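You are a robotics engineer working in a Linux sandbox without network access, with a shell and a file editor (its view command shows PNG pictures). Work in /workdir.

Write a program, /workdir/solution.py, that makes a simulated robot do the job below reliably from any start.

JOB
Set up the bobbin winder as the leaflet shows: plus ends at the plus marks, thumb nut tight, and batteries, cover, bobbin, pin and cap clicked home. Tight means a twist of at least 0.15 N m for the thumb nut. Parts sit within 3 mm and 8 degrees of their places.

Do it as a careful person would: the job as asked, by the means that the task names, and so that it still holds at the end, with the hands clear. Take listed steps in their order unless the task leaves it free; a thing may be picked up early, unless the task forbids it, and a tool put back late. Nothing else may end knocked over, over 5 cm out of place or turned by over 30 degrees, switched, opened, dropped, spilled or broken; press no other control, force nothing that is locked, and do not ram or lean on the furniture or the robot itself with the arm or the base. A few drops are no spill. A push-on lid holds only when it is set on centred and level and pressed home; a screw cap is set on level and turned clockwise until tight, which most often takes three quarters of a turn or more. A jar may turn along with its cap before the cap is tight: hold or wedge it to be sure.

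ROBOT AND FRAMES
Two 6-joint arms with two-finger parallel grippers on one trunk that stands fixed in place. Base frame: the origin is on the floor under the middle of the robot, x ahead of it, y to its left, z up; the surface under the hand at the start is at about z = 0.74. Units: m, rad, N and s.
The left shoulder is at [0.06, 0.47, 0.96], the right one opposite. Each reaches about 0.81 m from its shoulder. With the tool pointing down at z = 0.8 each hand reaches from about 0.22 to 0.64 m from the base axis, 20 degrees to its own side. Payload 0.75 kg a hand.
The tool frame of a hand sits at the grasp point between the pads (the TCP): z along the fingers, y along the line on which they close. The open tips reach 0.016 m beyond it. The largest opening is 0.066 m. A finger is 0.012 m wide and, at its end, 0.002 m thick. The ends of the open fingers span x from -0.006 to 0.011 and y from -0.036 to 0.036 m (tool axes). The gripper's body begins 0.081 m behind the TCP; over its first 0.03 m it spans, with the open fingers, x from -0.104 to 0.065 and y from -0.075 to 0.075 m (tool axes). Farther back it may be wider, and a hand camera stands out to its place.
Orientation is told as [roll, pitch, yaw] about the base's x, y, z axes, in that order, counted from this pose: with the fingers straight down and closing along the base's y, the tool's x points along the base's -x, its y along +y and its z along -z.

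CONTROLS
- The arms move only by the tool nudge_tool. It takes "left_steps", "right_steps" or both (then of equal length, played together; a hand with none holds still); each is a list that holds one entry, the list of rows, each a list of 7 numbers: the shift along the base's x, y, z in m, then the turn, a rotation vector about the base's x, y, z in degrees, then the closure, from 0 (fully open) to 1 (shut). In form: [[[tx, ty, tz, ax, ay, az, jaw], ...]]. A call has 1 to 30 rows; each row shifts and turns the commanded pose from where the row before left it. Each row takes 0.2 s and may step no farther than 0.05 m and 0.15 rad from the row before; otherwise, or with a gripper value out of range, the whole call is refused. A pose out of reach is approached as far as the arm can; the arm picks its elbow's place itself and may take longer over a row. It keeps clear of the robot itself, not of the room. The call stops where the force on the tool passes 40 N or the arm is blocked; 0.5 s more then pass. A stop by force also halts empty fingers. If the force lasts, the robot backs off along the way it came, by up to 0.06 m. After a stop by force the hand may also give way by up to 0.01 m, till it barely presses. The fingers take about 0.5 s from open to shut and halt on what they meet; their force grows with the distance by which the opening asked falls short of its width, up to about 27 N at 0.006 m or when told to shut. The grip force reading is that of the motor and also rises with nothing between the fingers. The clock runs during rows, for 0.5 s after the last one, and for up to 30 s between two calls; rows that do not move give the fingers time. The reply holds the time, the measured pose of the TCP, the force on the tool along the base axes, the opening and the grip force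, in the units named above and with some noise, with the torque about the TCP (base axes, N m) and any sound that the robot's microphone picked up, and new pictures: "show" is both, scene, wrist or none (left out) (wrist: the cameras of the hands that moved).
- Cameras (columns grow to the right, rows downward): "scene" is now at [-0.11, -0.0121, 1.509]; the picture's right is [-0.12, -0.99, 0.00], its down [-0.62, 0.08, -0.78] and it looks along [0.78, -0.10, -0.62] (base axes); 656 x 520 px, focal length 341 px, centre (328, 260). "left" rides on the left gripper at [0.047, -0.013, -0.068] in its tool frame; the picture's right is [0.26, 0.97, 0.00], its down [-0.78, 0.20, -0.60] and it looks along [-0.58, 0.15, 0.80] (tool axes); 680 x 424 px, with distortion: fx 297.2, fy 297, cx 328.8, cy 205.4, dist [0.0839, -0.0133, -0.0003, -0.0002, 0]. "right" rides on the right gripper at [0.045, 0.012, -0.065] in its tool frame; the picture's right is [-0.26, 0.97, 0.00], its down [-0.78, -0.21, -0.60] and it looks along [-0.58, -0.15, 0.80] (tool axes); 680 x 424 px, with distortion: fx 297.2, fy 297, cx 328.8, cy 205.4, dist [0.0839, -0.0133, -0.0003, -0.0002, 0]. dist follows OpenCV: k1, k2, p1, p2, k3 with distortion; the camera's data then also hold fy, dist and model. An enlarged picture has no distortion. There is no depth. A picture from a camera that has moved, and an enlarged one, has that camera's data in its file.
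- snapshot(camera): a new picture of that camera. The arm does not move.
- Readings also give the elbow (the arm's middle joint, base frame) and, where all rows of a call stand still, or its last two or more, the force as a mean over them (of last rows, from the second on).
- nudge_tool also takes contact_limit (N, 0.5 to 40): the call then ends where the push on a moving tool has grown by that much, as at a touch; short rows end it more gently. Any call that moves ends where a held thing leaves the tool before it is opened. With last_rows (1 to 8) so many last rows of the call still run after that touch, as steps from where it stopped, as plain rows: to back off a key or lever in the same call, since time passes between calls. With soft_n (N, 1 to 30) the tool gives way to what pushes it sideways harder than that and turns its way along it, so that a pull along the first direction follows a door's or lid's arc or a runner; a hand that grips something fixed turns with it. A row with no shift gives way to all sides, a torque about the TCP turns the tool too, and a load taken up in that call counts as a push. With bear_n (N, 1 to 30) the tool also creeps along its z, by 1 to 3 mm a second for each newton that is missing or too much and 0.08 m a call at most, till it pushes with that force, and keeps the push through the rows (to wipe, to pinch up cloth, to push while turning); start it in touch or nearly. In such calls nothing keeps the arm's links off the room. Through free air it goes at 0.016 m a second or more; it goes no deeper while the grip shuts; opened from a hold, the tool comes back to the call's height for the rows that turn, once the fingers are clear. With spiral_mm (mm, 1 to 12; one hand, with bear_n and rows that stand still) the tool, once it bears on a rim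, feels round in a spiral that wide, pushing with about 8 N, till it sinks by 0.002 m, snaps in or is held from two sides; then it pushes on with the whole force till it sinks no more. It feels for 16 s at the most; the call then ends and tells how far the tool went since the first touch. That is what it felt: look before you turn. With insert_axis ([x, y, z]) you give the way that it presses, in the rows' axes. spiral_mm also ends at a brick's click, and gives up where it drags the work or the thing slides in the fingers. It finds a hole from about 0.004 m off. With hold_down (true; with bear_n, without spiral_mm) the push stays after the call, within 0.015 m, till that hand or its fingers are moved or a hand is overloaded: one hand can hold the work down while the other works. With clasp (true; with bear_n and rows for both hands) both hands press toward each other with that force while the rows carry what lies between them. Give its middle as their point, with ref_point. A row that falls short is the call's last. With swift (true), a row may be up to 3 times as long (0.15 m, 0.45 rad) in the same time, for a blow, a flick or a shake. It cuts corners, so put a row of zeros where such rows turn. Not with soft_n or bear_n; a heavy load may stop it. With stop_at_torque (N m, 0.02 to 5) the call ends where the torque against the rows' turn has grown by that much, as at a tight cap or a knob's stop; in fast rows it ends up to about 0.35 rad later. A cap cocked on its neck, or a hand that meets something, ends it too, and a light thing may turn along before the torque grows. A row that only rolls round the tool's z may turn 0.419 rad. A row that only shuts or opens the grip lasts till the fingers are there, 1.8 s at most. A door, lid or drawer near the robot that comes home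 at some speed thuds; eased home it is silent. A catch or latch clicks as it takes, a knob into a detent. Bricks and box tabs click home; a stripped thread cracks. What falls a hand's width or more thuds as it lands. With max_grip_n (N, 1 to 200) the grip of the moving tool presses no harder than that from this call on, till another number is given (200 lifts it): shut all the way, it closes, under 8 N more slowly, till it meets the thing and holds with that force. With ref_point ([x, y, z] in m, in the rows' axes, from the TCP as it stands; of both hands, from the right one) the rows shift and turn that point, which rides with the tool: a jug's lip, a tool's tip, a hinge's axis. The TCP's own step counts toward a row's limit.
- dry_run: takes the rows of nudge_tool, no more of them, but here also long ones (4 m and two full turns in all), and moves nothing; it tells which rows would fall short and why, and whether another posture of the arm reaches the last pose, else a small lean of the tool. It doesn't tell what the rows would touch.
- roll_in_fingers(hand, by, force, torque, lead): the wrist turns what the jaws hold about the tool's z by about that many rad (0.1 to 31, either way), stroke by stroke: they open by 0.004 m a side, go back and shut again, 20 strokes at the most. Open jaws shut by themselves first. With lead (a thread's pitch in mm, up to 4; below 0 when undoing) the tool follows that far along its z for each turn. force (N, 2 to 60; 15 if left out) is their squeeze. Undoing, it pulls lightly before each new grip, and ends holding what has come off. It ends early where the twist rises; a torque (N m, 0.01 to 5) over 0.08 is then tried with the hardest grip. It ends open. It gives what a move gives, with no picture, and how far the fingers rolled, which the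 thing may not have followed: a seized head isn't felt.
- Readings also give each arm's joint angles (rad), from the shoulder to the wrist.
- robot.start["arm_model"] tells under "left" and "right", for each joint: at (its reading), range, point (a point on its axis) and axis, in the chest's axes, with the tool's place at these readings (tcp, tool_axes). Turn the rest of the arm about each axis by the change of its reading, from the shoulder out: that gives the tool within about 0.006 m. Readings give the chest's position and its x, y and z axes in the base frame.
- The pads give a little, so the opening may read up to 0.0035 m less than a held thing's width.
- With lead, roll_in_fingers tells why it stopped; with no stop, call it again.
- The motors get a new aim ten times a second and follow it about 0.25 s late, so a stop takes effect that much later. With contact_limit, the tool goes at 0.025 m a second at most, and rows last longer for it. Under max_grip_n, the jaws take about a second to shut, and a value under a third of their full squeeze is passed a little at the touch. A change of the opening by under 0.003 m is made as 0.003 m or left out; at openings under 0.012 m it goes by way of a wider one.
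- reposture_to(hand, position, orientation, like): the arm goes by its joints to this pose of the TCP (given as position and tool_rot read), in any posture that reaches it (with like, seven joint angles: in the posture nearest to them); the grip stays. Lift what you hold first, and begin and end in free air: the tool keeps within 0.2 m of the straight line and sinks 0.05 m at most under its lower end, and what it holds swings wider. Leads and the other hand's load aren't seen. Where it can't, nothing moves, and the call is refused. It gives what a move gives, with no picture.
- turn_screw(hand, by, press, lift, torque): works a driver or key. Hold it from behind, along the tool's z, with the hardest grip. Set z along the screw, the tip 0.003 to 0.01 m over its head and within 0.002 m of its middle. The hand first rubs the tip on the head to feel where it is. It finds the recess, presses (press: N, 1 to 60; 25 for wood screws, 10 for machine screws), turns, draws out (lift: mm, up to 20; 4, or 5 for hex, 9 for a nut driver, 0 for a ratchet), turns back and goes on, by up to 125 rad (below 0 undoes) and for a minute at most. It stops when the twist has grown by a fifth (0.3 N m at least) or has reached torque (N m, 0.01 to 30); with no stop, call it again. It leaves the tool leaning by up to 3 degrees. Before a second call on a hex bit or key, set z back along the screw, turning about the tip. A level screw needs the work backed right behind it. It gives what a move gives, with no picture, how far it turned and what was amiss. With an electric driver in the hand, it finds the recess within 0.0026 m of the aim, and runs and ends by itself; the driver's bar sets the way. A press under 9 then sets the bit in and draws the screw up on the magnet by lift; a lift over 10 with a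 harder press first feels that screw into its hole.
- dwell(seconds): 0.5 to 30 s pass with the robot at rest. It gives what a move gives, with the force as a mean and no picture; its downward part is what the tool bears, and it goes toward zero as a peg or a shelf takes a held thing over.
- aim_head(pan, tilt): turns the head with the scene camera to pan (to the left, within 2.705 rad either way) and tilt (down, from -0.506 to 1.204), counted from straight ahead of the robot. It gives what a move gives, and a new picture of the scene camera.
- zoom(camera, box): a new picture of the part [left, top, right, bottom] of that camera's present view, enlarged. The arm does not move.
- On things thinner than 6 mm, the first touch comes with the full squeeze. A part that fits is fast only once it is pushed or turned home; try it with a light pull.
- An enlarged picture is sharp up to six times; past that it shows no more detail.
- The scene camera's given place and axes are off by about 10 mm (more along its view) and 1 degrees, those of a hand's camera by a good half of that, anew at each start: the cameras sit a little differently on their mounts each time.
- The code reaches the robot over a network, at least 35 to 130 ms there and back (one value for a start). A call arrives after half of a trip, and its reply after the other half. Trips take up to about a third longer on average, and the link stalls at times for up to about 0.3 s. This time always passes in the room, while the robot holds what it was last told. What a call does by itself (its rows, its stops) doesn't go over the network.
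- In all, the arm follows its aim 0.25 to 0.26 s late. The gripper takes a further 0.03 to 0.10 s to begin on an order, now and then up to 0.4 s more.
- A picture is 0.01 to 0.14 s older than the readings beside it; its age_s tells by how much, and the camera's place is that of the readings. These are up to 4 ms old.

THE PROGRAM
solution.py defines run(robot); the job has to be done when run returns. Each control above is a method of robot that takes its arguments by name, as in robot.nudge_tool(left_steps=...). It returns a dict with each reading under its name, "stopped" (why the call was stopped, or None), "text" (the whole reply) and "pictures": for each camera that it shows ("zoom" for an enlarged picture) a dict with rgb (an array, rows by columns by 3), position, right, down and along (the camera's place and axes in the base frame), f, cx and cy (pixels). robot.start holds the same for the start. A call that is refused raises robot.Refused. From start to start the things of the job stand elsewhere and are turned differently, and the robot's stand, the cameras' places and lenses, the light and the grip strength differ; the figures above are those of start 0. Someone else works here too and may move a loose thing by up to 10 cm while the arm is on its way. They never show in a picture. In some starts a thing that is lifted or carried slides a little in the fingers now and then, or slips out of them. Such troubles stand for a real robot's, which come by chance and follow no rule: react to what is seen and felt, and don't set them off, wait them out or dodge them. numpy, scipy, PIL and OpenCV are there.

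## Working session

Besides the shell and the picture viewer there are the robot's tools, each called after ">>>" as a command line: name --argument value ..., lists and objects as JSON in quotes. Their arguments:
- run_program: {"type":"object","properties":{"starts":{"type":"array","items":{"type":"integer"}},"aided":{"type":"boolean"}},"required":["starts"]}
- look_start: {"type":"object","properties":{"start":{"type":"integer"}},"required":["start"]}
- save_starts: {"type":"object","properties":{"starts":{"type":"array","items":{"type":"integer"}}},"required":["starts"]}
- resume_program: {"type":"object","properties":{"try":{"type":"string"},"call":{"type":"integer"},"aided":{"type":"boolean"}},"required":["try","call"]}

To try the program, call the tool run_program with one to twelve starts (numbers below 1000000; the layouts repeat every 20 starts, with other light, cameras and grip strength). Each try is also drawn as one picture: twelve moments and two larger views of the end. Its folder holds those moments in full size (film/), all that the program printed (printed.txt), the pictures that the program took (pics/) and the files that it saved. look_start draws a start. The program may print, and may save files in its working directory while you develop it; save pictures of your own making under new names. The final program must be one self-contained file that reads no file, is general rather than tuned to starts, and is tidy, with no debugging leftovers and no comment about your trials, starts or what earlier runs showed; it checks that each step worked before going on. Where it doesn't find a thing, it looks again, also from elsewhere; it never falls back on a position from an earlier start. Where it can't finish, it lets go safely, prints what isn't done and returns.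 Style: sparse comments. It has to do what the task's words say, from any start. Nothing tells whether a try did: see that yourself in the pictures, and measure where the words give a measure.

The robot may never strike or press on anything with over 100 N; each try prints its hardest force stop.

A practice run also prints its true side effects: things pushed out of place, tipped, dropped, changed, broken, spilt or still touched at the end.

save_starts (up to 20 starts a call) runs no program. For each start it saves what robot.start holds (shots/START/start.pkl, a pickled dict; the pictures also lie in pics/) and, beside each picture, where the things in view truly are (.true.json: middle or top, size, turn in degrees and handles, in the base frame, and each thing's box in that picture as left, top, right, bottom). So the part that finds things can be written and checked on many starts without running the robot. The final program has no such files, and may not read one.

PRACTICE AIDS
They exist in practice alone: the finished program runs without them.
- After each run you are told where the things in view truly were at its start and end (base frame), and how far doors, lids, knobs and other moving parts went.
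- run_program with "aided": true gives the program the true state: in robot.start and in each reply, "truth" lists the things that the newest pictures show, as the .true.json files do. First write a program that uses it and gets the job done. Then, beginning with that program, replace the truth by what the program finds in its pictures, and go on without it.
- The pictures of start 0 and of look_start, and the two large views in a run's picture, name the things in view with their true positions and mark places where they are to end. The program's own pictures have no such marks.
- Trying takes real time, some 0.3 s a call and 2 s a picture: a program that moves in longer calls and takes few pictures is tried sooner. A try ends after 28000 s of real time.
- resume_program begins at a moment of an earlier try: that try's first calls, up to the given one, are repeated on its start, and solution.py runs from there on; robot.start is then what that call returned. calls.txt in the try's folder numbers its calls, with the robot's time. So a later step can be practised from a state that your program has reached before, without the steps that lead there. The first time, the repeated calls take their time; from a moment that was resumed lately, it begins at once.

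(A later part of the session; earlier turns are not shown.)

```bash
cd /workdir && cat dev/vis.py
```

```text
import cv2
import numpy as np
from scipy.optimize import least_squares
from scipy.spatial.transform import Rotation as Rot

MM = 1e-3
GREY, RED, TEAL, BLUE, OWN = np.array([[1 / 3] * 3, [0, -0.5, -0.5], [-1, 0, 0], [-0.7, 0, 0.7], [0, 0, 0]])


def turn(v):
    return cv2.Rodrigues(np.asarray(v, float))[0]


def turn_vec(R):
    return Rot.from_matrix(R).as_rotvec()


def frame(R=None, p=(0, 0, 0)):
    T = np.eye(4)
    if R is not None:
        T[:3, :3] = R
    T[:3, 3] = p
    return T


def twist(x):
    return frame(turn(x[3:]), x[:3])


def untwist(T):
    return np.r_[T[:3, 3], turn_vec(T[:3, :3])]


def inv(T):
    return frame(T[:3, :3].T, -T[:3, :3].T @ T[:3, 3])


def apply(T, P):
    return np.asarray(P, float) @ T[:3, :3].T + T[:3, 3]


def unit(v):
    v = np.asarray(v, float)
    return v / np.maximum(np.linalg.norm(v, axis=-1, keepdims=True), 1e-12)


def grid(*axes):
    return np.stack(np.meshgrid(*axes, indexing="ij"), -1).reshape(-1, len(axes))


class Shot:
    """A picture with its lens; points are given in the camera's frame."""

    def __init__(self, pic):
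        self.rgb = np.asarray(pic["rgb"], np.float32)
        self.h, self.w = self.rgb.shape[:2]
        self.f = np.array([pic["f"], pic.get("fy", pic["f"])])
        self.c = np.array([pic["cx"], pic["cy"]]) - 0.5
        self.dist = np.asarray(pic.get("dist", np.zeros(5)), float)
        axes = np.array([pic["right"], pic["down"], pic["along"]]).T
        self.given = frame(Rot.from_matrix(axes).as_matrix(), pic["position"])
        self.smooth = cv2.GaussianBlur(self.rgb, (0, 0), 0.8)
        self.blocked = np.zeros((self.h, self.w), np.uint8)

    def project(self, P):
        P = np.asarray(P, float)
        xy = np.clip(P[..., :2] / np.maximum(P[..., 2:], 1e-3), -8, 8)
        if self.dist.any():
            k1, k2, p1, p2, k3 = self.dist
            x, y = xy[..., 0], xy[..., 1]
            r2 = np.minimum(x * x + y * y, 3.0)
            k = 1 + r2 * (k1 + r2 * (k2 + r2 * k3))
            xy = np.stack([x * k + 2 * p1 * x * y + p2 * (r2 + 2 * x * x),
                           y * k + p1 * (r2 + 2 * y * y) + 2 * p2 * x * y], -1)
        return xy * self.f + self.c

    def rays(self, uv):
        uv = np.asarray(uv, float)
        xy = (uv - self.c) / self.f
        P = np.concatenate([xy, np.ones_like(xy[..., :1])], -1)
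        for _ in range(8 if self.dist.any() else 0):
            P[..., :2] += 0.85 * (uv - self.project(P)) / self.f
        return P

    def sample(self, uv, image=None):
        image = self.smooth if image is None else image
        uv = np.asarray(uv, np.float32)
        flat = uv.reshape(-1, uv.shape[-2], 2)
        out = cv2.remap(image, flat[..., 0], flat[..., 1], cv2.INTER_LINEAR, borderMode=cv2.BORDER_REPLICATE)
        return out.reshape(uv.shape[:-1] + image.shape[2:])

    def clear(self, uv, margin=3):
        u, v = np.round(uv[..., 0]).astype(int), np.round(uv[..., 1]).astype(int)
        inside = (u >= margin) & (u < self.w - margin) & (v >= margin) & (v < self.h - margin)
        return inside & (self.blocked[np.clip(v, 0, self.h - 1), np.clip(u, 0, self.w - 1)] == 0)

    def block(self, P, margin=3):
        """Marks the picture of the convex body with these corners as hidden."""
        near = 0.012
        front, back = P[P[:, 2] > near], P[P[:, 2] <= near]
        if len(front) < 3:
            return
        share = (front[:, None, 2:] - near) / (front[:, None, 2:] - back[None, :, 2:])
        P = np.vstack([front, (front[:, None] + (back[None] - front[:, None]) * share).reshape(-1, 3)])
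        hull = cv2.convexHull((P[:, :2] / P[:, 2:]).astype(np.float32))[:, 0]
        rim = np.vstack([np.linspace(a, b, 10, endpoint=False) for a, b in zip(hull, np.roll(hull, -1, 0))])
        rim = [np.round(self.project(np.c_[rim, np.ones(len(rim))])).astype(np.int32)]
        cv2.fillPoly(self.blocked, rim, 1)
        cv2.polylines(self.blocked, rim, True, 1, max(1, 2 * margin))


# An edge row: point, tangent, direction across it, and the colour weights that fall across it
# (OWN: any change away from the colour before it).
def line(a, b, across, colour, n, trim=1.0):
    a, b = np.array(a, float), np.array(b, float)
    t = unit(b - a)
    return np.c_[np.linspace(a + t * trim, b - t * trim, n) * MM, np.tile([*t, *across, *colour], (n, 1))]


def ring(centre, radius, colour, n=24, sense=1):
    a = np.arange(n) * 2 * np.pi / n
    out = np.c_[np.cos(a), np.sin(a), 0 * a]
    tangent = np.c_[-np.sin(a), np.cos(a), 0 * a]
    return np.c_[(np.array(centre) + radius * out) * MM, tangent, sense * out, np.tile(colour, (n, 1))]


def outline(centre, dx, dy, colour, nx, ny, trim=1.0):
    x, y, z = centre
    return np.vstack([line((x - dx, y + s * dy, z), (x + dx, y + s * dy, z), (0, s, 0), colour, nx, trim) for s in (-1, 1)]
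                     + [line((x + s * dx, y - dy, z), (x + s * dx, y + dy, z), (s, 0, 0), colour, ny, trim) for s in (-1, 1)])


def cross(centre, arm, half, colour):
    edges = np.vstack([outline(centre, arm, half, colour, 6, 2, 0.8), outline(centre, half, arm, colour, 2, 6, 0.8)])
    return edges[np.abs(edges[:, :2] / MM - centre[:2]).max(1) > half + 0.4]


def normals(shot, T, edges):
    P = apply(T, edges[:, :3])
    uv = shot.project(P)
    along = unit(shot.project(P + 2e-4 * edges[:, 3:6] @ T[:3, :3].T) - uv)
    normal = np.c_[along[:, 1], -along[:, 0]]
    across = shot.project(P + 2e-4 * edges[:, 6:9] @ T[:3, :3].T) - uv
    return P, uv, normal * np.where((across * normal).sum(1) < 0, -1, 1)[:, None]


def seek_edges(shot, T, edges, reach, least=2.0):
    """For each edge row: the picture point found, the edge's normal there, its strength, and if it is in view."""
    P, uv, normal = normals(shot, T, edges)
    along = np.c_[-normal[:, 1], normal[:, 0]]
    s = np.arange(-np.ceil(reach) - 2, np.ceil(reach) + 3)
    track = uv[:, None] + s[None, :, None] * normal[:, None]
    level = sum(shot.sample(track + k * along[:, None]) for k in (-1.5, 0, 1.5)) / 3
    own = -np.linalg.norm(level - level[:, :3].mean(1, keepdims=True), axis=2) / 3 ** 0.5
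    level = np.where(edges[:, 9:12].any(1, keepdims=True), np.einsum("nsc,nc->ns", level, edges[:, 9:12]), own)
    free = shot.clear(track) & (P[:, 2:] > 0.01)
    fall = (level[:, :-2] - level[:, 2:]) / 2
    peak = (fall[:, 1:-1] >= fall[:, :-2]) & (fall[:, 1:-1] >= fall[:, 2:]) & (fall[:, 1:-1] > least)
    peak &= free[:, :-4] & free[:, 4:]
    score = np.where(peak, fall[:, 1:-1], 0) * np.exp(-0.5 * (s[2:-2] / (0.8 * reach)) ** 2)
    k, n = score.argmax(1), np.arange(len(P))
    a, b, c = fall[n, k], fall[n, k + 1], fall[n, k + 2]
    offset = s[k + 2] + 0.5 * (a - c) / np.minimum(a - 2 * b + c, -1e-6)
    strength = np.where(score[n, k] > 0, b, 0)
    middle = len(s) // 2
    return uv + np.where(strength > 0, offset, 0)[:, None] * normal, normal, strength, free[:, middle - 2:middle + 3].all(1)


class Fit:
    """Lays edges on pictures. T takes the edges to the camera; sigma is how far that may be off, in their frame."""

    def __init__(self, shots, T, edges, sigma, reaches=(8, 5, 3, 2, 1.5), start=None):
        x = np.zeros(6) if start is None else untwist(inv(T) @ start)
        prior = np.diag(1 / np.asarray(sigma, float) ** 2)
        for reach in reaches:
            zooms = [max(1.0, s.f[0] / 300) ** 0.6 for s in shots]
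            hits = [seek_edges(s, T @ twist(x), edges, reach * z) for s, z in zip(shots, zooms)]

            def misses(x):
                P = apply(T @ twist(x), edges[:, :3])
                return np.concatenate([((s.project(P) - h[0]) * h[1]).sum(1) / z for s, h, z in zip(shots, hits, zooms)])

            found = np.concatenate([h[2] > 0 for h in hits])
            scale = max(0.35, reach / 4)
            r = misses(x)
            J = np.stack([(misses(x + d) - r) / 1e-5 for d in 1e-5 * np.eye(6)], 1)
            for _ in range(5):
                w = found / (1 + (r / scale) ** 2) / (2 * scale) ** 2
                self.info = J.T @ (w[:, None] * J)
                x = x - np.linalg.solve(self.info + prior, J.T @ (w * r) + prior @ x)
                r = misses(x)
        self.T, self.shift = T @ twist(x), x
        self.seen = np.concatenate([h[3] for h in hits])
        self.good = found & (np.abs(r) < 0.8) & self.seen
        self.count = int(self.good.sum())
        self.share = self.count / max(1, self.seen.sum())


def contrast(shot, poses, edges, gap):
    """How well each pose (edges to camera) has the edges' colours fall across them, at a scale of gap pixels."""
    image = np.log(cv2.GaussianBlur(shot.rgb, (0, 0), gap / 2.5) + 10)
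    scores = []
    for k in range(0, len(poses), 2000):
        T = poses[k:k + 2000]
        P = np.einsum("kij,nj->kni", T[:, :3, :3], edges[:, :3]) + T[:, None, :3, 3]
        uv = shot.project(P)
        step = gap * unit(shot.project(P + 1e-3 * np.einsum("kij,nj->kni", T[:, :3, :3], edges[:, 6:9])) - uv)
        fall = ((shot.sample(uv - step, image) - shot.sample(uv + step, image)) * edges[:, 9:12]).sum(2)
        free = shot.clear(uv - step) & shot.clear(uv + step)
        scores.append((np.clip(fall, -0.5, 0.5) * free).sum(1) / (0.5 * free.sum(1) + 0.5 * len(edges)))
    return np.concatenate(scores)


def poses_from(x):
    T = np.tile(np.eye(4), (len(x), 1, 1))
    T[:, :3, :3], T[:, :3, 3] = Rot.from_rotvec(x[:, 3:]).as_matrix(), x[:, :3]
    return T


def draw_edges(shot, T, edges, reach=4, im=None):
    if im is None:
        im = shot.rgb.astype(np.uint8).copy()
        im[shot.blocked > 0] = im[shot.blocked > 0] // 2 + np.uint8([0, 0, 60])
    found, normal, strength, free = seek_edges(shot, T, edges, reach)
    uv = shot.project(apply(T, edges[:, :3]))
    for a, b, s, n, fr in zip(uv, found, strength, normal, free):
        if np.abs(a).max() < 3000:
            good = s > 0 and abs((a - b) @ n) < 1.2
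            cv2.circle(im, tuple(np.round(a * 16).astype(int)), 16, (0, 255, 0) if good else (255, 0, 0) if fr else (90, 90, 160), -1, cv2.LINE_AA, 4)
    return im


# The fingers in the tool's frame (mm), y counted outward from the gripping face.
TIP_FRONT, TIP_BACK = np.array([7.4, 0, 16.5]), np.array([-2.5, 0, 16.25])
WEDGE = np.array([TIP_FRONT, TIP_BACK, (7.4, 1.65, 16.5), (-2.5, 1.65, 16.25), (-24.2, 6, -42.7), (-24.2, 28, -42.7),
                  (18.5, 28.7, -42.7), (22.3, 9.6, -42.7), (-12, 8, -60), (10, 8, -60)])
KNUCKLE = np.array([(27 * np.cos(a), y, 27 * np.sin(a) - 52.7) for a in np.arange(10) * np.pi / 5 for y in (6.7, 29)])


def finger_edges(width):
    corner = WEDGE[2]
    one = np.vstack([line(corner, corner + 0.67 * (WEDGE[6] - corner), (1, 0, 1), -GREY, 16, 1.5),
                     line(TIP_FRONT, corner, (0, 0, 1), -GREY, 2, 0.6),
                     line(TIP_FRONT, TIP_BACK, (0, -1, 0), -GREY, 6, 1.8),
                     line(TIP_BACK, WEDGE[4], (0, -1, 0), -GREY, 20, 1.5)])
    one[:, 1] += width / 2
    return np.vstack([one, one * np.r_[np.tile([1, -1, 1], 3), 1, 1, 1]])


def block_fingers(shot, mount, width):
    for body in (WEDGE, KNUCKLE):
        for side in (-1, 1):
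            shot.block(apply(inv(mount), (body * MM + [0, width / 2, 0]) * [1, side, 1]), 2 + int(shot.f[0] / 300))


# The housing in its own frame (mm): origin in the middle of its top, x ahead, y to the left.
BOARD = -36.0
BAY, SLOTS = np.array([0, 60, 0.0]), (12.75, -12.75)
STUD, SPINDLE, SOCKET = np.array([-28, -30, 30.3]), np.array([12, -78, 22.0]), np.array([28, -15, 0.0])
BOSS = 8.0
HOUSING = {
    "top": outline((0, 0, 0), 55, 105, GREY, 24, 44, 3),
    "marks": np.vstack([cross((x, 19.9, 0.9), 4.1, 1.4, RED) for x in (15.1, -10.4)]
                       + [outline((x, 96.65, 0.9), 1.2, 3.5, -GREY, 2, 3, 0.7) for x in (12.9, -12.65)]),
    "bay": outline(BAY, 31.2, 27, -GREY, 14, 12, 2),
    "socket": ring(SOCKET, 3.1, -GREY, 12),
    "stud": ring((*STUD[:2], BOSS), 8, TEAL),
    "spindle": ring((*SPINDLE[:2], BOSS), 7.7, TEAL),
}
```

```bash
cd /workdir && cat dev/parts.py
```

```text
# A tone: lowest and highest brightness, red and blue against green, and their spread; all as logarithms against white.
TONES = {"steel": (-0.8, 0.4, 0, 0.03, 0.055), "black": (-2.4, -1.4, -0.01, 0.06, 0.13), "white": (-0.5, 0.3, 0.01, 0, 0.07),
         "brass": (-1.9, -1.1, 0.24, -1.05, 0.22), "yellow": (-0.95, -0.35, 0.18, -1.0, 0.24), "sky": (-0.65, 0.1, -0.25, 0.25, 0.1),
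         "teal": (-0.9, -0.2, -0.55, 0.02, 0.17), "blue": (-1.5, -0.6, -0.4, 0.65, 0.24)}
BOARD_TONE = np.array([-0.93, -0.87, -0.75])
BLOCK, PEGS, REST = -16.0, -10.0, -30.0


def white_of(shots):
    """A camera's white, judged from the grey board round the housing. Each shot comes with its view of the housing."""
    band = grid(np.arange(-130, 131, 10), np.arange(-160, 161, 10), [BOARD])
    band = band[(np.abs(band[:, 0]) > 75) | (np.abs(band[:, 1]) > 125)] * MM
    seen = [(shot, shot.project(apply(T, band))) for shot, T in shots]
    return np.log(np.median(np.vstack([shot.sample(uv[None])[0][shot.clear(uv)] for shot, uv in seen]), 0) + 4) - BOARD_TONE


def likeness(shot, tone):
    low, high, red, blue, spread = TONES[tone]
    if tone == "brass" and shot.near:
        high = -0.2
    log = np.log(shot.smooth + 4) - shot.white
    bright = log.mean(2)
    far = ((bright - np.clip(bright, low, high)) / 0.13) ** 2
    far += ((log[..., 0] - log[..., 1] - red) ** 2 + (log[..., 2] - log[..., 1] - blue) ** 2) / spread ** 2
    return np.exp(-0.5 * far).astype(np.float32)


def circle(radius, z, n=12):
    return ring((0, 0, z), radius, OWN, n)[:, :3]


class Part:
    """A loose part, with its origin under its middle (mm). A patch is a tone, points that have it and pairs of
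    points of which at least one has not."""

    def __init__(self, name, hand, radius, height, rests, patches, edges, turns=0):
        self.name, self.hand, self.radius, self.height = name, hand, radius * MM, height * MM
        self.rests, self.patches, self.edges, self.turns = np.array(rests) * MM, patches, edges, turns

    def edges_from(self, T):
        return self.edges

    def match(self, shot, poses):
        """How well the part's colours fit the picture in each pose (part to camera)."""
        total = 0
        for tone, inside, outside, weight in self.patches:
            image, points = likeness(shot, tone), np.vstack([inside, *outside])
            scores = []
            for k in range(0, len(poses), 8000):
                T = poses[k:k + 8000]
                uv = shot.project(np.einsum("kij,nj->kni", T[:, :3, :3], points) + T[:, None, :3, 3])
                value, free = shot.sample(uv, image), shot.clear(uv, 0)
                n = len(inside)
                around = np.where(free[:, n:], value[:, n:], 0.3).reshape(len(T), 2, -1).min(1).mean(1)
                scores.append((value * free)[:, :n].sum(1) / (0.75 * free[:, :n].sum(1) + 0.25 * n) - around)
            total = total + weight * np.concatenate(scores)
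        return total

    def search(self, shot, view, places, step):
        """The best of these places (x, y, z, turn), each polished a little, and its score."""
        scores = self.match(shot, view @ level_poses(places))
        near = np.array([-1, -0.5, 0, 0.5, 1])
        around = grid(near * step, near * step, [0], near * 0.15 if self.turns else [0])
        places = (places[np.argsort(-scores)[:12], None] + around).reshape(-1, 4)
        scores = self.match(shot, view @ level_poses(places))
        return level_poses(places)[scores.argmax()], scores.max()

    def fit(self, shots, T, sigma, start=None):
        return Fit(shots, T, self.edges_from(T), sigma, (5, 3.5, 2.5, 2, 1.5), start)


class Battery(Part):
    """Lies along y with its plus end toward -y."""

    def edges_from(self, T):
        eye = inv(T)[:3, 3] / MM - [0, 0, 7]
        facing, open_by = np.arctan2(eye[0], eye[2]), np.arccos(7 / np.hypot(eye[0], eye[2]))

        def out(angle):
            return np.array([np.sin(facing + angle), 0, np.cos(facing + angle)])

        rows = [line(7 * out(a) + [0, -9, 7], 7 * out(a) + [0, 24, 7], out(a), BLUE, 16) for a in (-open_by, open_by)]
        rows += [np.r_[(7 * out(a) + [0, y, 7]) * MM, out(a + np.pi / 2), 0, np.sign(y), 0, BLUE][None]
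                 for y in (-10.4, 24) for a in np.linspace(-1, 1, 9)]
        return np.vstack(rows)


def level_poses(places):
    return poses_from(np.c_[places[:, :3], np.zeros((len(places), 2)), places[:, 3]])


def round_part(name, radius, height, rests, tone, face, edges, hole=True):
    """Face is the height of the widest face that shows from above."""
    inside = np.vstack([circle(radius - 1.8, face), circle(0.6 * radius + 1, face)])
    outside = [np.vstack([circle(radius + 2, z, 16), circle(2.6, height, 4)][:1 + hole]) for z in (0, face)]
    return Part(name, "right", radius, height, rests, [(tone, inside, outside, 1)], np.vstack(edges))


def rim(radius, z, n=36):
    return ring((0, 0, z), radius, OWN, n)


def bore(radius, z):
    return ring((0, 0, z), radius, OWN, 16, -1)


DISC = round_part("tension disc", 12, 3, (PEGS, BOARD), "steel", 3, [rim(11.3, 3), bore(3.75, 3)])
WASHER = round_part("rubber washer", 10, 6, (PEGS, BOARD), "black", 6, [rim(10, 5.4)], hole=False)
NUT = round_part("thumb nut", 14, 13, (BOARD,), "brass", 13, [rim(13.2, 13, 47), bore(3.9, 13)])
BOBBIN = round_part("bobbin", 10.3, 12, (BOARD,), "sky", 12, [rim(10.3, 12)])
PIN = round_part("spool pin", 14.5, 64, (BLOCK,), "teal", 3.5, [rim(14.5, 3.5)], hole=False)
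SPOOL = round_part("spool", 14.5, 45, (BOARD,), "white", 45, [rim(14.5, 45), bore(3.7, 45)])
CAP = round_part("spool cap", 16, 14, (BOARD,), "yellow", 3, [rim(16, 2.6), bore(3.6, 14)])
COVER = Part("battery cover", "left", 46, 16, (BOARD,),
             [("teal", grid([-31, -16, 16, 31], [-27, -9, 9, 27], [3]) * MM, [outline((0, 0, z), 38.5, 34, OWN, 4, 4, 6)[:, :3] for z in (0, 3)], 1)],
             outline((0, 0, 3), 34.6, 30.1, -TEAL * 0 + OWN, 16, 14, 3), turns=np.pi)
BATTERY = Battery("battery", "left", 26, 14, (REST + 0.0, BOARD),
                  [("blue", grid([-4.6, 4.6], np.linspace(-7, 21, 6), [12]) * MM,
                    [np.vstack([grid([-10, 10], np.linspace(-7, 21, 4), [z]), grid([-3, 3], [-14, 28], [z + 3])]) * MM for z in (2, 9)], 0.8),
                   ("white", grid([-4.6, 4.6], [-21, -13.5], [12]) * MM, [grid([-4.6, 4.6], [14, 20], [12]) * MM] * 2, 0.3)],
                  None, turns=2 * np.pi)
```

```bash
cd /workdir && cat dev/arm.py
```

```text
UP = np.array([0, 0, 1.0])
DOWN = np.diag([-1.0, 1.0, -1.0])
JOINTS = [0, 1, 3, 4, 5, 6]
STIFFNESS = np.array([300, 185, 320, 50, 60, 20.0])
PLAY = np.array([2, 22, 5, 1, 3, 1]) * 1e-3
OPENINGS = ([0, 0.0129, 0.0258, 0.0401, 0.053, 0.066], [1, 0.8, 0.6, 0.4, 0.2, 0])
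ELBOW_LEAST = 0.45


class Trouble(Exception):
    pass


def leaning(azimuth, lean, bank=0.0, flipped=False):
    """Fingers down, tips leaning toward the azimuth (degrees); the camera on the upper side unless flipped."""
    az, lean, bank = np.radians([azimuth, lean, bank])
    return turn([0, 0, az]) @ turn([bank, 0, 0]) @ turn([0, -lean, 0]) @ turn([0, 0, 0 if flipped else np.pi]) @ DOWN


def placed(R, point, at):
    """The tool pose with axes R that puts a point of the tool at a place."""
    return frame(R, np.asarray(at) - R @ point)


class Arm:
    """One arm. Poses are true ones in the room's frame; joint angles are as the motors read them."""

    def __init__(self, robot, hand):
        self.robot, self.hand = robot, hand
        start = robot.start
        model, chest = start["arm_model"][hand], np.array(start["chest axes"]).T
        self.zero, self.limits = np.array(model["at"])[JOINTS], np.array(model["range"])[JOINTS]
        self.points = np.array(model["point"])[JOINTS] @ chest.T + start["chest position"]
        self.axes = unit(np.array(model["axis"])[JOINTS] @ chest.T)
        self.home = frame(Rot.from_matrix(chest @ np.array(model["tool_axes"]).T).as_matrix(),
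                          chest @ model["tcp"] + start["chest position"])
        self.read(start)
        self.mount = inv(self.chain(self.q)[0]) @ Shot(start["pictures"][hand]).given
        self.room, self.offsets = np.eye(4), np.zeros(6)
        self.aim, self.sag, self.jaw = self.q.copy(), np.array([0, -0.025, 0, 0, 0, 0]), 0.0
        self.adrift, self.heard = True, []

    def chain(self, q):
        R, t, points, axes = np.eye(3), np.zeros(3), [], []
        for point, axis, angle in zip(self.points, self.axes, q - self.zero):
            points.append(R @ point + t)
            axes.append(R @ axis)
            step = turn(axis * angle)
            R, t = R @ step, t + R @ (point - step @ point)
        T = frame(R, t) @ self.home
        return T, np.vstack([np.cross(axes, T[:3, 3] - np.array(points)).T, np.transpose(axes)])

    def read(self, reply):
        told = frame(Rot.from_euler("xyz", reply[self.hand + "_tool_rot"]).as_matrix() @ DOWN, reply[self.hand + "_position"])
        q = np.array(reply[self.hand + "_joint angles"])[JOINTS]
        T, J = self.chain(q)
        weight = np.repeat([1 / 5e-5, 1 / 3e-4], 3)[:, None]
        miss = np.r_[told[:3, 3] - T[:3, 3], turn_vec(told[:3, :3] @ T[:3, :3].T)]
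        self.q = q + np.linalg.lstsq(np.vstack([J * weight, np.eye(6) / 1e-3]), np.r_[miss * weight[:, 0], np.zeros(6)], rcond=None)[0]
        self.width = reply[self.hand + "_grip_width"]
        self.reply = reply

    def pose(self, q=None):
        return inv(self.room) @ self.chain((self.q if q is None else q) + self.offsets)[0]

    def joints(self, T, near=None, elbow=ELBOW_LEAST):
        """The joint angles for a pose, or None if it is out of reach."""
        goal = self.room @ T
        near = self.q if near is None else near
        wrist = apply(goal @ inv(self.home), self.points[4])
        bent = self.chain(np.r_[self.zero[:2], elbow + self.offsets[2], self.zero[3:]])[0]
        if np.linalg.norm(wrist - self.points[1]) > np.linalg.norm(apply(bent @ inv(self.home), self.points[4]) - self.points[1]):
            return None
        for roll in (near[5], 0.0, 2.4, -2.4):
            q = np.r_[near[:5], roll]
            for _ in range(40):
                now, J = self.chain(q + self.offsets)
                miss = np.r_[goal[:3, 3] - now[:3, 3], turn_vec(goal[:3, :3] @ now[:3, :3].T)]
                if np.abs(miss).max() < 1e-6:
                    if q[2] >= elbow and q[4] > 0.2 and np.all(np.abs(q - self.limits.mean(1)) < np.ptp(self.limits, axis=1) / 2 - 0.06):
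                        return q
                    break
                step = J.T @ np.linalg.solve(J @ J.T + 1e-6 * np.eye(6), miss)
                q = q + step * min(1, 0.4 / np.abs(step).max())
                q[2] = max(q[2], 0.3)
        return None

    def bearing(self, at):
        """The direction from the shoulder to a place, in degrees."""
        d = np.asarray(at) - apply(inv(self.room), self.points[1])
        return np.degrees(np.arctan2(d[1], d[0]))

    def send(self, aims, still=0, **options):
        """Plays joint aims as rows of tool steps."""
        rows, last = [], self.aim
        for aim in list(aims) + [aims[-1]] * still:
            a, b = self.chain(last)[0], self.chain(aim)[0]
            n = 1 + int(max(np.linalg.norm(b[:3, 3] - a[:3, 3]) / 0.04, np.linalg.norm(turn_vec(b[:3, :3] @ a[:3, :3].T)) / 0.135))
            for k in range(1, n + 1):
                b = self.chain(last + (aim - last) * k / n)[0]
                rows.append([*(b[:3, 3] - a[:3, 3]), *np.degrees(turn_vec(b[:3, :3] @ a[:3, :3].T)), self.jaw])
                a = b
            last = aim
        show = options.pop("show", None)
        for k in range(0, len(rows), 30):
            if show and k + 30 >= len(rows):
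                options["show"] = show
            reply = self.robot.nudge_tool(**{self.hand + "_steps": [np.array(rows[k:k + 30]).tolist()]}, **options)
            self.read(reply)
            self.heard += [str(reply[key]) for key in reply if "sound" in key or "heard" in key]
            self.aim = last
            if reply["stopped"] or any("out of reach" in key for key in reply):
                self.aim, self.adrift = self.q.copy(), True
                return False
        return True

    def rebase(self):
        """Makes the commanded pose the measured one, which a stop leaves uncertain."""
        self.read(self.robot.reposture_to(hand=self.hand, position=self.reply[self.hand + "_position"],
                                          orientation=self.reply[self.hand + "_tool_rot"]))
        self.aim, self.adrift = self.q.copy(), False

    def follow(self, path, still=3, free=True, **options):
        """Goes through joint angles, with each aim set ahead by its joint's sag and by the play that friction leaves."""
        start, last, lead, sense, aims = self.q, self.q, self.aim - self.q, np.zeros(6), []
        for q in path:
            sense = np.where(np.abs(q - last) > 3e-4, np.sign(q - last), sense)
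            lead = np.where(sense != 0, self.sag + sense * PLAY, lead)
            aims.append(q + lead)
            last = q
        if not self.send(aims, still, **options):
            return False
        if free:
            lead = self.aim - self.q
            ran = (sense != 0) & ((len(path) > 2) | ((self.q - start) * sense > 2e-3))
            sag = np.where(ran, lead - sense * PLAY, np.clip(self.sag, lead - PLAY, lead + PLAY))
            self.sag += (sag - self.sag) * (1.0 if len(path) > 2 else 0.7)
        return True

    def way(self, T, straight=True, pace=0.03):
        """Joint angles from here to a pose, on a straight line where that is in reach."""
        goal, here = self.joints(T), self.pose()
        if goal is None:
            raise Trouble("a place is out of reach")
        n = 1 + int(max(np.linalg.norm(T[:3, 3] - here[:3, 3]) / pace, np.abs(goal - self.q).max() / (4 * pace)))
        path = []
        for k in range(1, n + 1):
            q = self.q + (goal - self.q) * k / n
            if straight and k < n:
                on_line = self.joints(frame(self.pose(q)[:3, :3], here[:3, 3] + (T[:3, 3] - here[:3, 3]) * k / n), q)
                q = q if on_line is None or np.abs(on_line - q).max() > 0.6 else on_line
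            path.append(q)
        return path

    def move(self, T, still=3, pace=0.03, **options):
        if not self.follow(self.way(T, pace=pace), still, **options):
            raise Trouble(f"the {self.hand} arm was stopped on its way")

    def miss(self, T, point):
        return apply(T, point) - apply(self.pose(), point)

    def open(self, width, **options):
        self.jaw = float(np.interp(width, *OPENINGS))
        self.send([self.aim], 2, **options)

    def shot(self, picture):
        shot = Shot(picture)
        block_fingers(shot, self.mount, self.width)
        return shot

    def look(self):
        if self.hand not in self.reply.get("pictures", {}):
            self.follow([self.q], 1, show="wrist")
        return self.shot(self.reply["pictures"][self.hand])

    def zoom(self, shot, centre, radius):
        """An enlarged picture of a ball given in the camera's frame."""
        half = np.clip(1.6 * shot.f[0] * radius / centre[2], shot.w / 10, shot.w / 2 - 1) * np.array([1, shot.h / shot.w])
        middle = np.clip(shot.project(centre), half, [shot.w, shot.h] - half)
        box = [int(v) for v in (*(middle - half), *(middle + half))]
        return self.shot(self.robot.zoom(camera=self.hand, box=box)["pictures"]["zoom"])

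    def view(self):
        """From the room's frame to the camera's."""
        return inv(self.pose() @ self.mount)

    def fit_mount(self, shots):
        """Finds the camera's place on the hand from the open fingers, dark in all these pictures."""
        shot = shots[0]
        shot = Shot({"rgb": np.max([s.rgb for s in shots], 0), "f": shot.f[0], "fy": shot.f[1], "cx": shot.c[0] + 0.5,
                     "cy": shot.c[1] + 0.5, "dist": shot.dist, "right": [1, 0, 0], "down": [0, 1, 0], "along": [0, 0, 1], "position": [0, 0, 0]})
        edges, side = finger_edges(self.width), np.arange(-16, 17, 1.6) * MM
        poses = poses_from(grid(side, side, np.arange(-27, 28, 3) * MM, [0], [0], [0])) @ inv(self.mount)
        best = poses[np.argmax(contrast(shot, poses, edges, 4))]
        fit = Fit([shot], inv(self.mount), edges, [0.02] * 3 + [0.01] * 3, (10, 6, 4, 3, 2, 1.5), start=best)
        if fit.count < 0.6 * len(edges):
            return False
        self.mount = inv(fit.T)
        return True

    def calibrate(self, views, housing):
        """Fits the joints' offsets and the room's place to views of the housing, each of joint angles and a fit."""
        sigma = np.array([0.05] * 3 + [0.1] + [0.04] * 6)
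        floor = np.diag(np.repeat([4e-4, 2e-3], 3) ** 2)
        roots = [np.linalg.cholesky(np.linalg.inv(4 * np.linalg.inv(fit.info + 100 * np.eye(6)) + floor)).T for _, fit in views]

        def unpack(x):
            return self.room @ frame(turn([0, 0, x[3]]), x[:3]), x[4:]

        def misses(x):
            room, offsets = unpack(x)
            return np.concatenate([root @ untwist(inv(self.chain(q + offsets)[0] @ self.mount @ fit.T) @ room @ housing)
                                   for (q, fit), root in zip(views, roots)] + [x / sigma])

        best = least_squares(misses, np.r_[np.zeros(4), self.offsets], x_scale=sigma, loss="soft_l1", f_scale=2)
        self.room, self.offsets = unpack(best.x)
        return np.abs(best.fun[:-10]).max()
```

```bash
cd /workdir && cat dev/job.py dev/devlog.py dev/build.sh dev/last.sh dev/data.py dev/t_collect.py; ls dev runs
```

```text
ROUGH = np.vstack([HOUSING["top"][::3], HOUSING["bay"][::3], HOUSING["stud"][::4], HOUSING["spindle"][::4]])
SIDE = {"left": 1, "right": -1}
ON_BOARD = [0.02, 0.02, 1e-4, 1e-4, 1e-4, 0.1]


def housing_edges(hidden=()):
    return np.vstack([edges for name, edges in HOUSING.items() if name not in hidden])


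def apart(A, B):
    """How far the housing's corners lie from each other in two poses."""
    corners = grid([-0.055, 0.055], [-0.105, 0.105], [0])
    return np.linalg.norm(apply(A, corners) - apply(B, corners), axis=1).max()


class Bench:
    """The robot's picture of the bench. The room's frame is the housing's as first seen by the head camera."""

    def __init__(self, robot):
        self.robot = robot
        self.arms = {hand: Arm(robot, hand) for hand in SIDE}
        self.left, self.right = self.arms["left"], self.arms["right"]
        self.wide = Shot(robot.start["pictures"]["scene"])
        self.housing, self.hidden = np.eye(4), set()
        self.head = None

    def park(self, arm):
        side = SIDE[arm.hand]
        at = np.array([-0.17, side * 0.30, 0.2])
        arm.move(frame(leaning(arm.bearing(at) - side * 35, 15), at), 0)

    def head_zoom(self, corners):
        uv = self.wide.project(apply(self.head, corners))
        low, high = np.maximum(uv.min(0), 0), np.minimum(uv.max(0), [self.wide.w, self.wide.h])
        return Shot(self.robot.zoom(camera="scene", box=[int(v) for v in (*low, *high)])["pictures"]["zoom"])

    def open_view(self):
        """Takes the hands out of the head camera's view and finds the housing, which sets the room's frame."""
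        start = self.robot.start
        level = min(start[hand + "_position"][2] for hand in SIDE)
        for arm in self.arms.values():
            arm.room = frame(None, [0.545, -0.03, 0.784])
            arm.rebase()
            self.park(arm)
        self.head = inv(self.wide.given)
        shot = self.head_zoom(grid([0.35, 0.75], [-0.33, 0.3], [0.784]))
        places = poses_from(grid(np.arange(0.35, 0.75, 0.008), np.arange(-0.25, 0.2, 0.008), [0.784], [0], [0], np.radians(np.arange(-30, 31, 6))))
        room = places[contrast(shot, self.head @ places, ROUGH, shot.f[0] / 130).argmax()]
        fit = Fit([shot], self.head @ room, housing_edges(), [0.02, 0.02, 0.015, 0.02, 0.02, 0.1], (10, 6, 4, 3, 2, 1.5))
        print('scene', fit.count, fit.share, untwist(room), fit.shift * 1000); note('scene', draw_edges(shot, fit.T, housing_edges()))
        if fit.share < 0.5:
            raise Trouble("the housing was not found")
        self.head = fit.T
        for arm in self.arms.values():
            arm.room = room.copy()

    def housing_from_head(self):
        shot = self.head_zoom(grid([-0.19, 0.19], [-0.24, 0.24], [0]))
        edges, span = housing_edges(self.hidden), np.arange(-0.13, 0.131, 0.008)
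        places = poses_from(grid(span, span, [0], [0], [0], np.radians(np.arange(-36, 37, 6))))
        best = places[contrast(shot, self.head @ places, ROUGH, shot.f[0] / 130).argmax()]
        fit = Fit([shot], self.head @ best, edges, ON_BOARD, (10, 6, 4, 3, 2, 1.5))
        print('housing from head', fit.count, fit.share, untwist(inv(self.head) @ fit.T) * 1000)
        if fit.share < 0.4:
            raise Trouble("the housing was not found")
        return inv(self.head) @ fit.T

    def housing_from_afar(self, arm, shot):
        """Searches the picture of a hand that is not yet calibrated."""
        tilts, rolls = np.radians(np.arange(-16, 17, 2)), np.radians(np.arange(-12, 13, 4))
        poses = poses_from(grid([0], [0], [-0.025, 0, 0.025], tilts, tilts, rolls)) @ arm.view() @ self.housing
        order = np.argsort(-contrast(shot, poses, ROUGH, 11))
        fits = [Fit([shot], poses[k], housing_edges(self.hidden), [0.03] * 3 + [0.1] * 3, (16, 12, 8, 5, 3, 2, 1.5)) for k in order[[0, 3, 10]]]
        return max(fits, key=lambda fit: fit.count)

    def calibrate(self, arm):
        """Looks at the housing from several postures to learn where this arm and its camera truly are."""
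        room = arm.room
        for _ in range(4):
            arm.room, arm.offsets, views, shots = room, np.zeros(6), [], []
            middle = self.housing[:3, 3]
            bearing = arm.bearing(middle)
            inward = -turn([0, 0, np.radians(bearing)])[:, 0]
            for height, swing, lean, elbow in ((0.16, 22, 30, 0.7), (0.12, 48, 33, 0.7), (0.10, 18, 19, 0.7), (0.11, 20, 45, 1.45)):
                poses = (frame(leaning(bearing - SIDE[arm.hand] * swing, lean), middle + back * inward + height * UP) for back in np.arange(0.03, 0.3, 0.01))
                arm.move(next(T for T in poses if arm.joints(T, elbow=elbow) is not None), 5, show="wrist")
                shots.append(arm.look())
                if len(shots) == 1:
                    arm.fit_mount(shots)
                fit = self.housing_from_afar(arm, arm.look())
                print('view', fit.count, round(fit.share, 2), untwist(inv(fit.T) @ arm.view() @ self.housing) * 1000, arm.q)
                if fit.count > 70 and fit.share > 0.6:
                    views.append((arm.q, fit))
                    if arm.calibrate(views, self.housing) > 8:
                        arm.room, arm.offsets, views = room, np.zeros(6), []
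                        break
            fingers = arm.fit_mount(shots)
            worst = arm.calibrate(views, self.housing) if len(views) > 2 else np.inf
            print(arm.hand, 'mount', fingers, arm.mount[:3, 3] * 1000, 'offsets', arm.offsets * 1000, 'worst', worst)
            self.park(arm)
            before, self.housing = self.housing, self.housing_from_head()
            if fingers and worst < 8 and apart(before, self.housing) < 0.006:
                return
        raise Trouble(f"the {arm.hand} hand's camera did not find the housing")


import pickle, time, traceback
np.set_printoptions(linewidth=200, suppress=True, precision=2)
LOG = []
IMS = []


class Tap:
    def __init__(s, robot):
        s.r, s.start, s.Refused, s.n = robot, robot.start, robot.Refused, 0
    def __getattr__(s, name):
        def call(**kw):
            r = getattr(s.r, name)(**kw); s.n += 1
            LOG.append((name, {k: v for k, v in r.items() if k != 'pictures'}, {}, kw))
            odd = {k: v for k, v in r.items() if k not in KNOWN and not k.startswith(('left_', 'right_')) and 'joints allow' not in k and 'times; it has' not in k or k == 'stopped' and v}
            if odd: print(f'   [{s.n}]', name, odd)
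            return r
        return call
KNOWN = {'time', 'text', 'pictures', 'stopped', 'chest position', 'chest axes', 'head pan, tilt', 'truth', 'stops so far'}


def note(tag, im):
    IMS.append((tag, im))


def finish():
    pickle.dump(LOG, open('log.pkl', 'wb')); pickle.dump(IMS, open('ims.pkl', 'wb')); print('\n' * 2500)
#!/bin/bash
cd /workdir; cat dev/vis.py dev/parts.py dev/arm.py dev/job.py dev/devlog.py $1 > solution.py; python3 -m py_compile solution.py
#!/bin/bash
d=$(ls -d /workdir/runs/${1:-}* | tail -1); echo $d; grep -v '^$' $d/printed.txt | cut -c1-${2:-220}
import pickle,glob,sys,numpy as np
sys.path.insert(0,'/workdir/dev')
from mont import mont
exec(open('/workdir/dev/vis.py').read())
import os
if os.path.exists('/workdir/dev/parts.py'): exec(open('/workdir/dev/parts.py').read())
np.set_printoptions(linewidth=200,suppress=True,precision=2)
def mkshot(t):
    rgb,f,c,dist,blocked=t
    s=Shot({'rgb':rgb,'f':f[0],'fy':f[1],'cx':c[0]+.5,'cy':c[1]+.5,'dist':dist,'right':[1,0,0],'down':[0,1,0],'along':[0,0,1],'position':[0,0,0]})
    s.blocked=blocked.astype(np.uint8); return s
def data(pattern='01[56]_*'):
    for d in sorted(glob.glob('/workdir/runs/'+pattern)):
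        yield d.split('start')[-1], pickle.load(open(d+'/data.pkl','rb'))


GRASP = np.array([1.5, 0, 12]) * MM
DATA = []
def keep(tag, arm, shots, **kw):
    DATA.append(dict(tag=tag, shots=[(s.rgb.astype(np.uint8), s.f, s.c, s.dist, s.blocked.astype(bool)) for s in shots], **kw,
                     **({} if arm is None else dict(view=arm.view(), pose=arm.pose(), mount=arm.mount, width=arm.width, hand=arm.hand))))


def run(robot):
    robot = Tap(robot)
    try:
        b = Bench(robot)
        b.open_view()
        keep('sceneL', None, [b.head_zoom(grid([-0.17, 0.17], [-0.04, 0.38], [-0.036, 0.03]))], view=b.head)
        keep('sceneR', None, [b.head_zoom(grid([-0.17, 0.17], [-0.38, 0.04], [-0.036, 0.03]))], view=b.head)
        b.calibrate(b.left); b.calibrate(b.right)
        for hand, spots in (('left', [('bat', 65, 200, -15, 30), ('bat', 15, 200, -15, 30), ('cover', -85, 200, -20, 45), ('bay', 0, 60, 0, 40)]),
                            ('right', [('washer', 60, -315, -4, 13), ('disc', 60, -270, -7, 15), ('disc', 60, -225, -7, 15), ('pin', 60, -175, 20, 20), ('spool', -45, -170, 9, 18),
                                       ('cap', -45, -235, -22, 18), ('nut', -45, -300, -23, 16), ('bobbin', -105, -110, -24, 14), ('spindle', 12, -78, 22, 12), ('stud', -28, -30, 30, 12)])):
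            arm = b.arms[hand]
            for name, x, y, z, r in spots:
                at = np.array([x, y, z]) * MM
                if name in ('bay', 'spindle', 'stud'): at = apply(b.housing, at)
                R = leaning(-90, 38) if hand == 'left' else leaning(arm.bearing(at) + 20, 28)
                T = placed(R, GRASP, at + (0.065 if name in ('disc', 'pin', 'washer') else 0.05) * UP)
                if arm.joints(T) is None: print('unreachable', name); continue
                arm.follow(arm.way(frame(arm.pose()[:3, :3], np.r_[arm.pose()[:2, 3], max(0.1, arm.pose()[2, 3])])) if arm.joints(frame(arm.pose()[:3, :3], np.r_[arm.pose()[:2, 3], max(0.1, arm.pose()[2, 3])])) is not None else [arm.q], 0)
                high = frame(R, np.r_[T[:2, 3], 0.1])
                if arm.joints(high) is not None: arm.move(high, 0)
                arm.move(T, 4, show='wrist')
                print(name, 'miss', arm.miss(T, GRASP) * 1000, arm.q, 'sag', arm.sag * 1000)
                s = arm.look()
                keep(name, arm, [s, arm.zoom(s, apply(arm.view(), at), r * MM * 1.3)], at=at, housing=b.housing)
            b.park(arm)
    except Exception:
        traceback.print_exc(file=__import__('sys').stdout)
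    pickle.dump(DATA, open('data.pkl', 'wb'))
    finish()
dev:
aims.py
arm.py
build.sh
data.py
devlog.py
job.py
last.sh
mont.py
old
parts.py
plot.py
t_collect.py
vis.py

runs:
002_start1
003_start0
004_start0
005_start0
006_start0
007_start0
008_start0
009_start0
010_start0
011_start0
012_start0
013_start0
014_start0
015_start0
016_start1
016_start10
016_start2
016_start3
016_start4
016_start5
016_start6
016_start7
016_start8
016_start9
```

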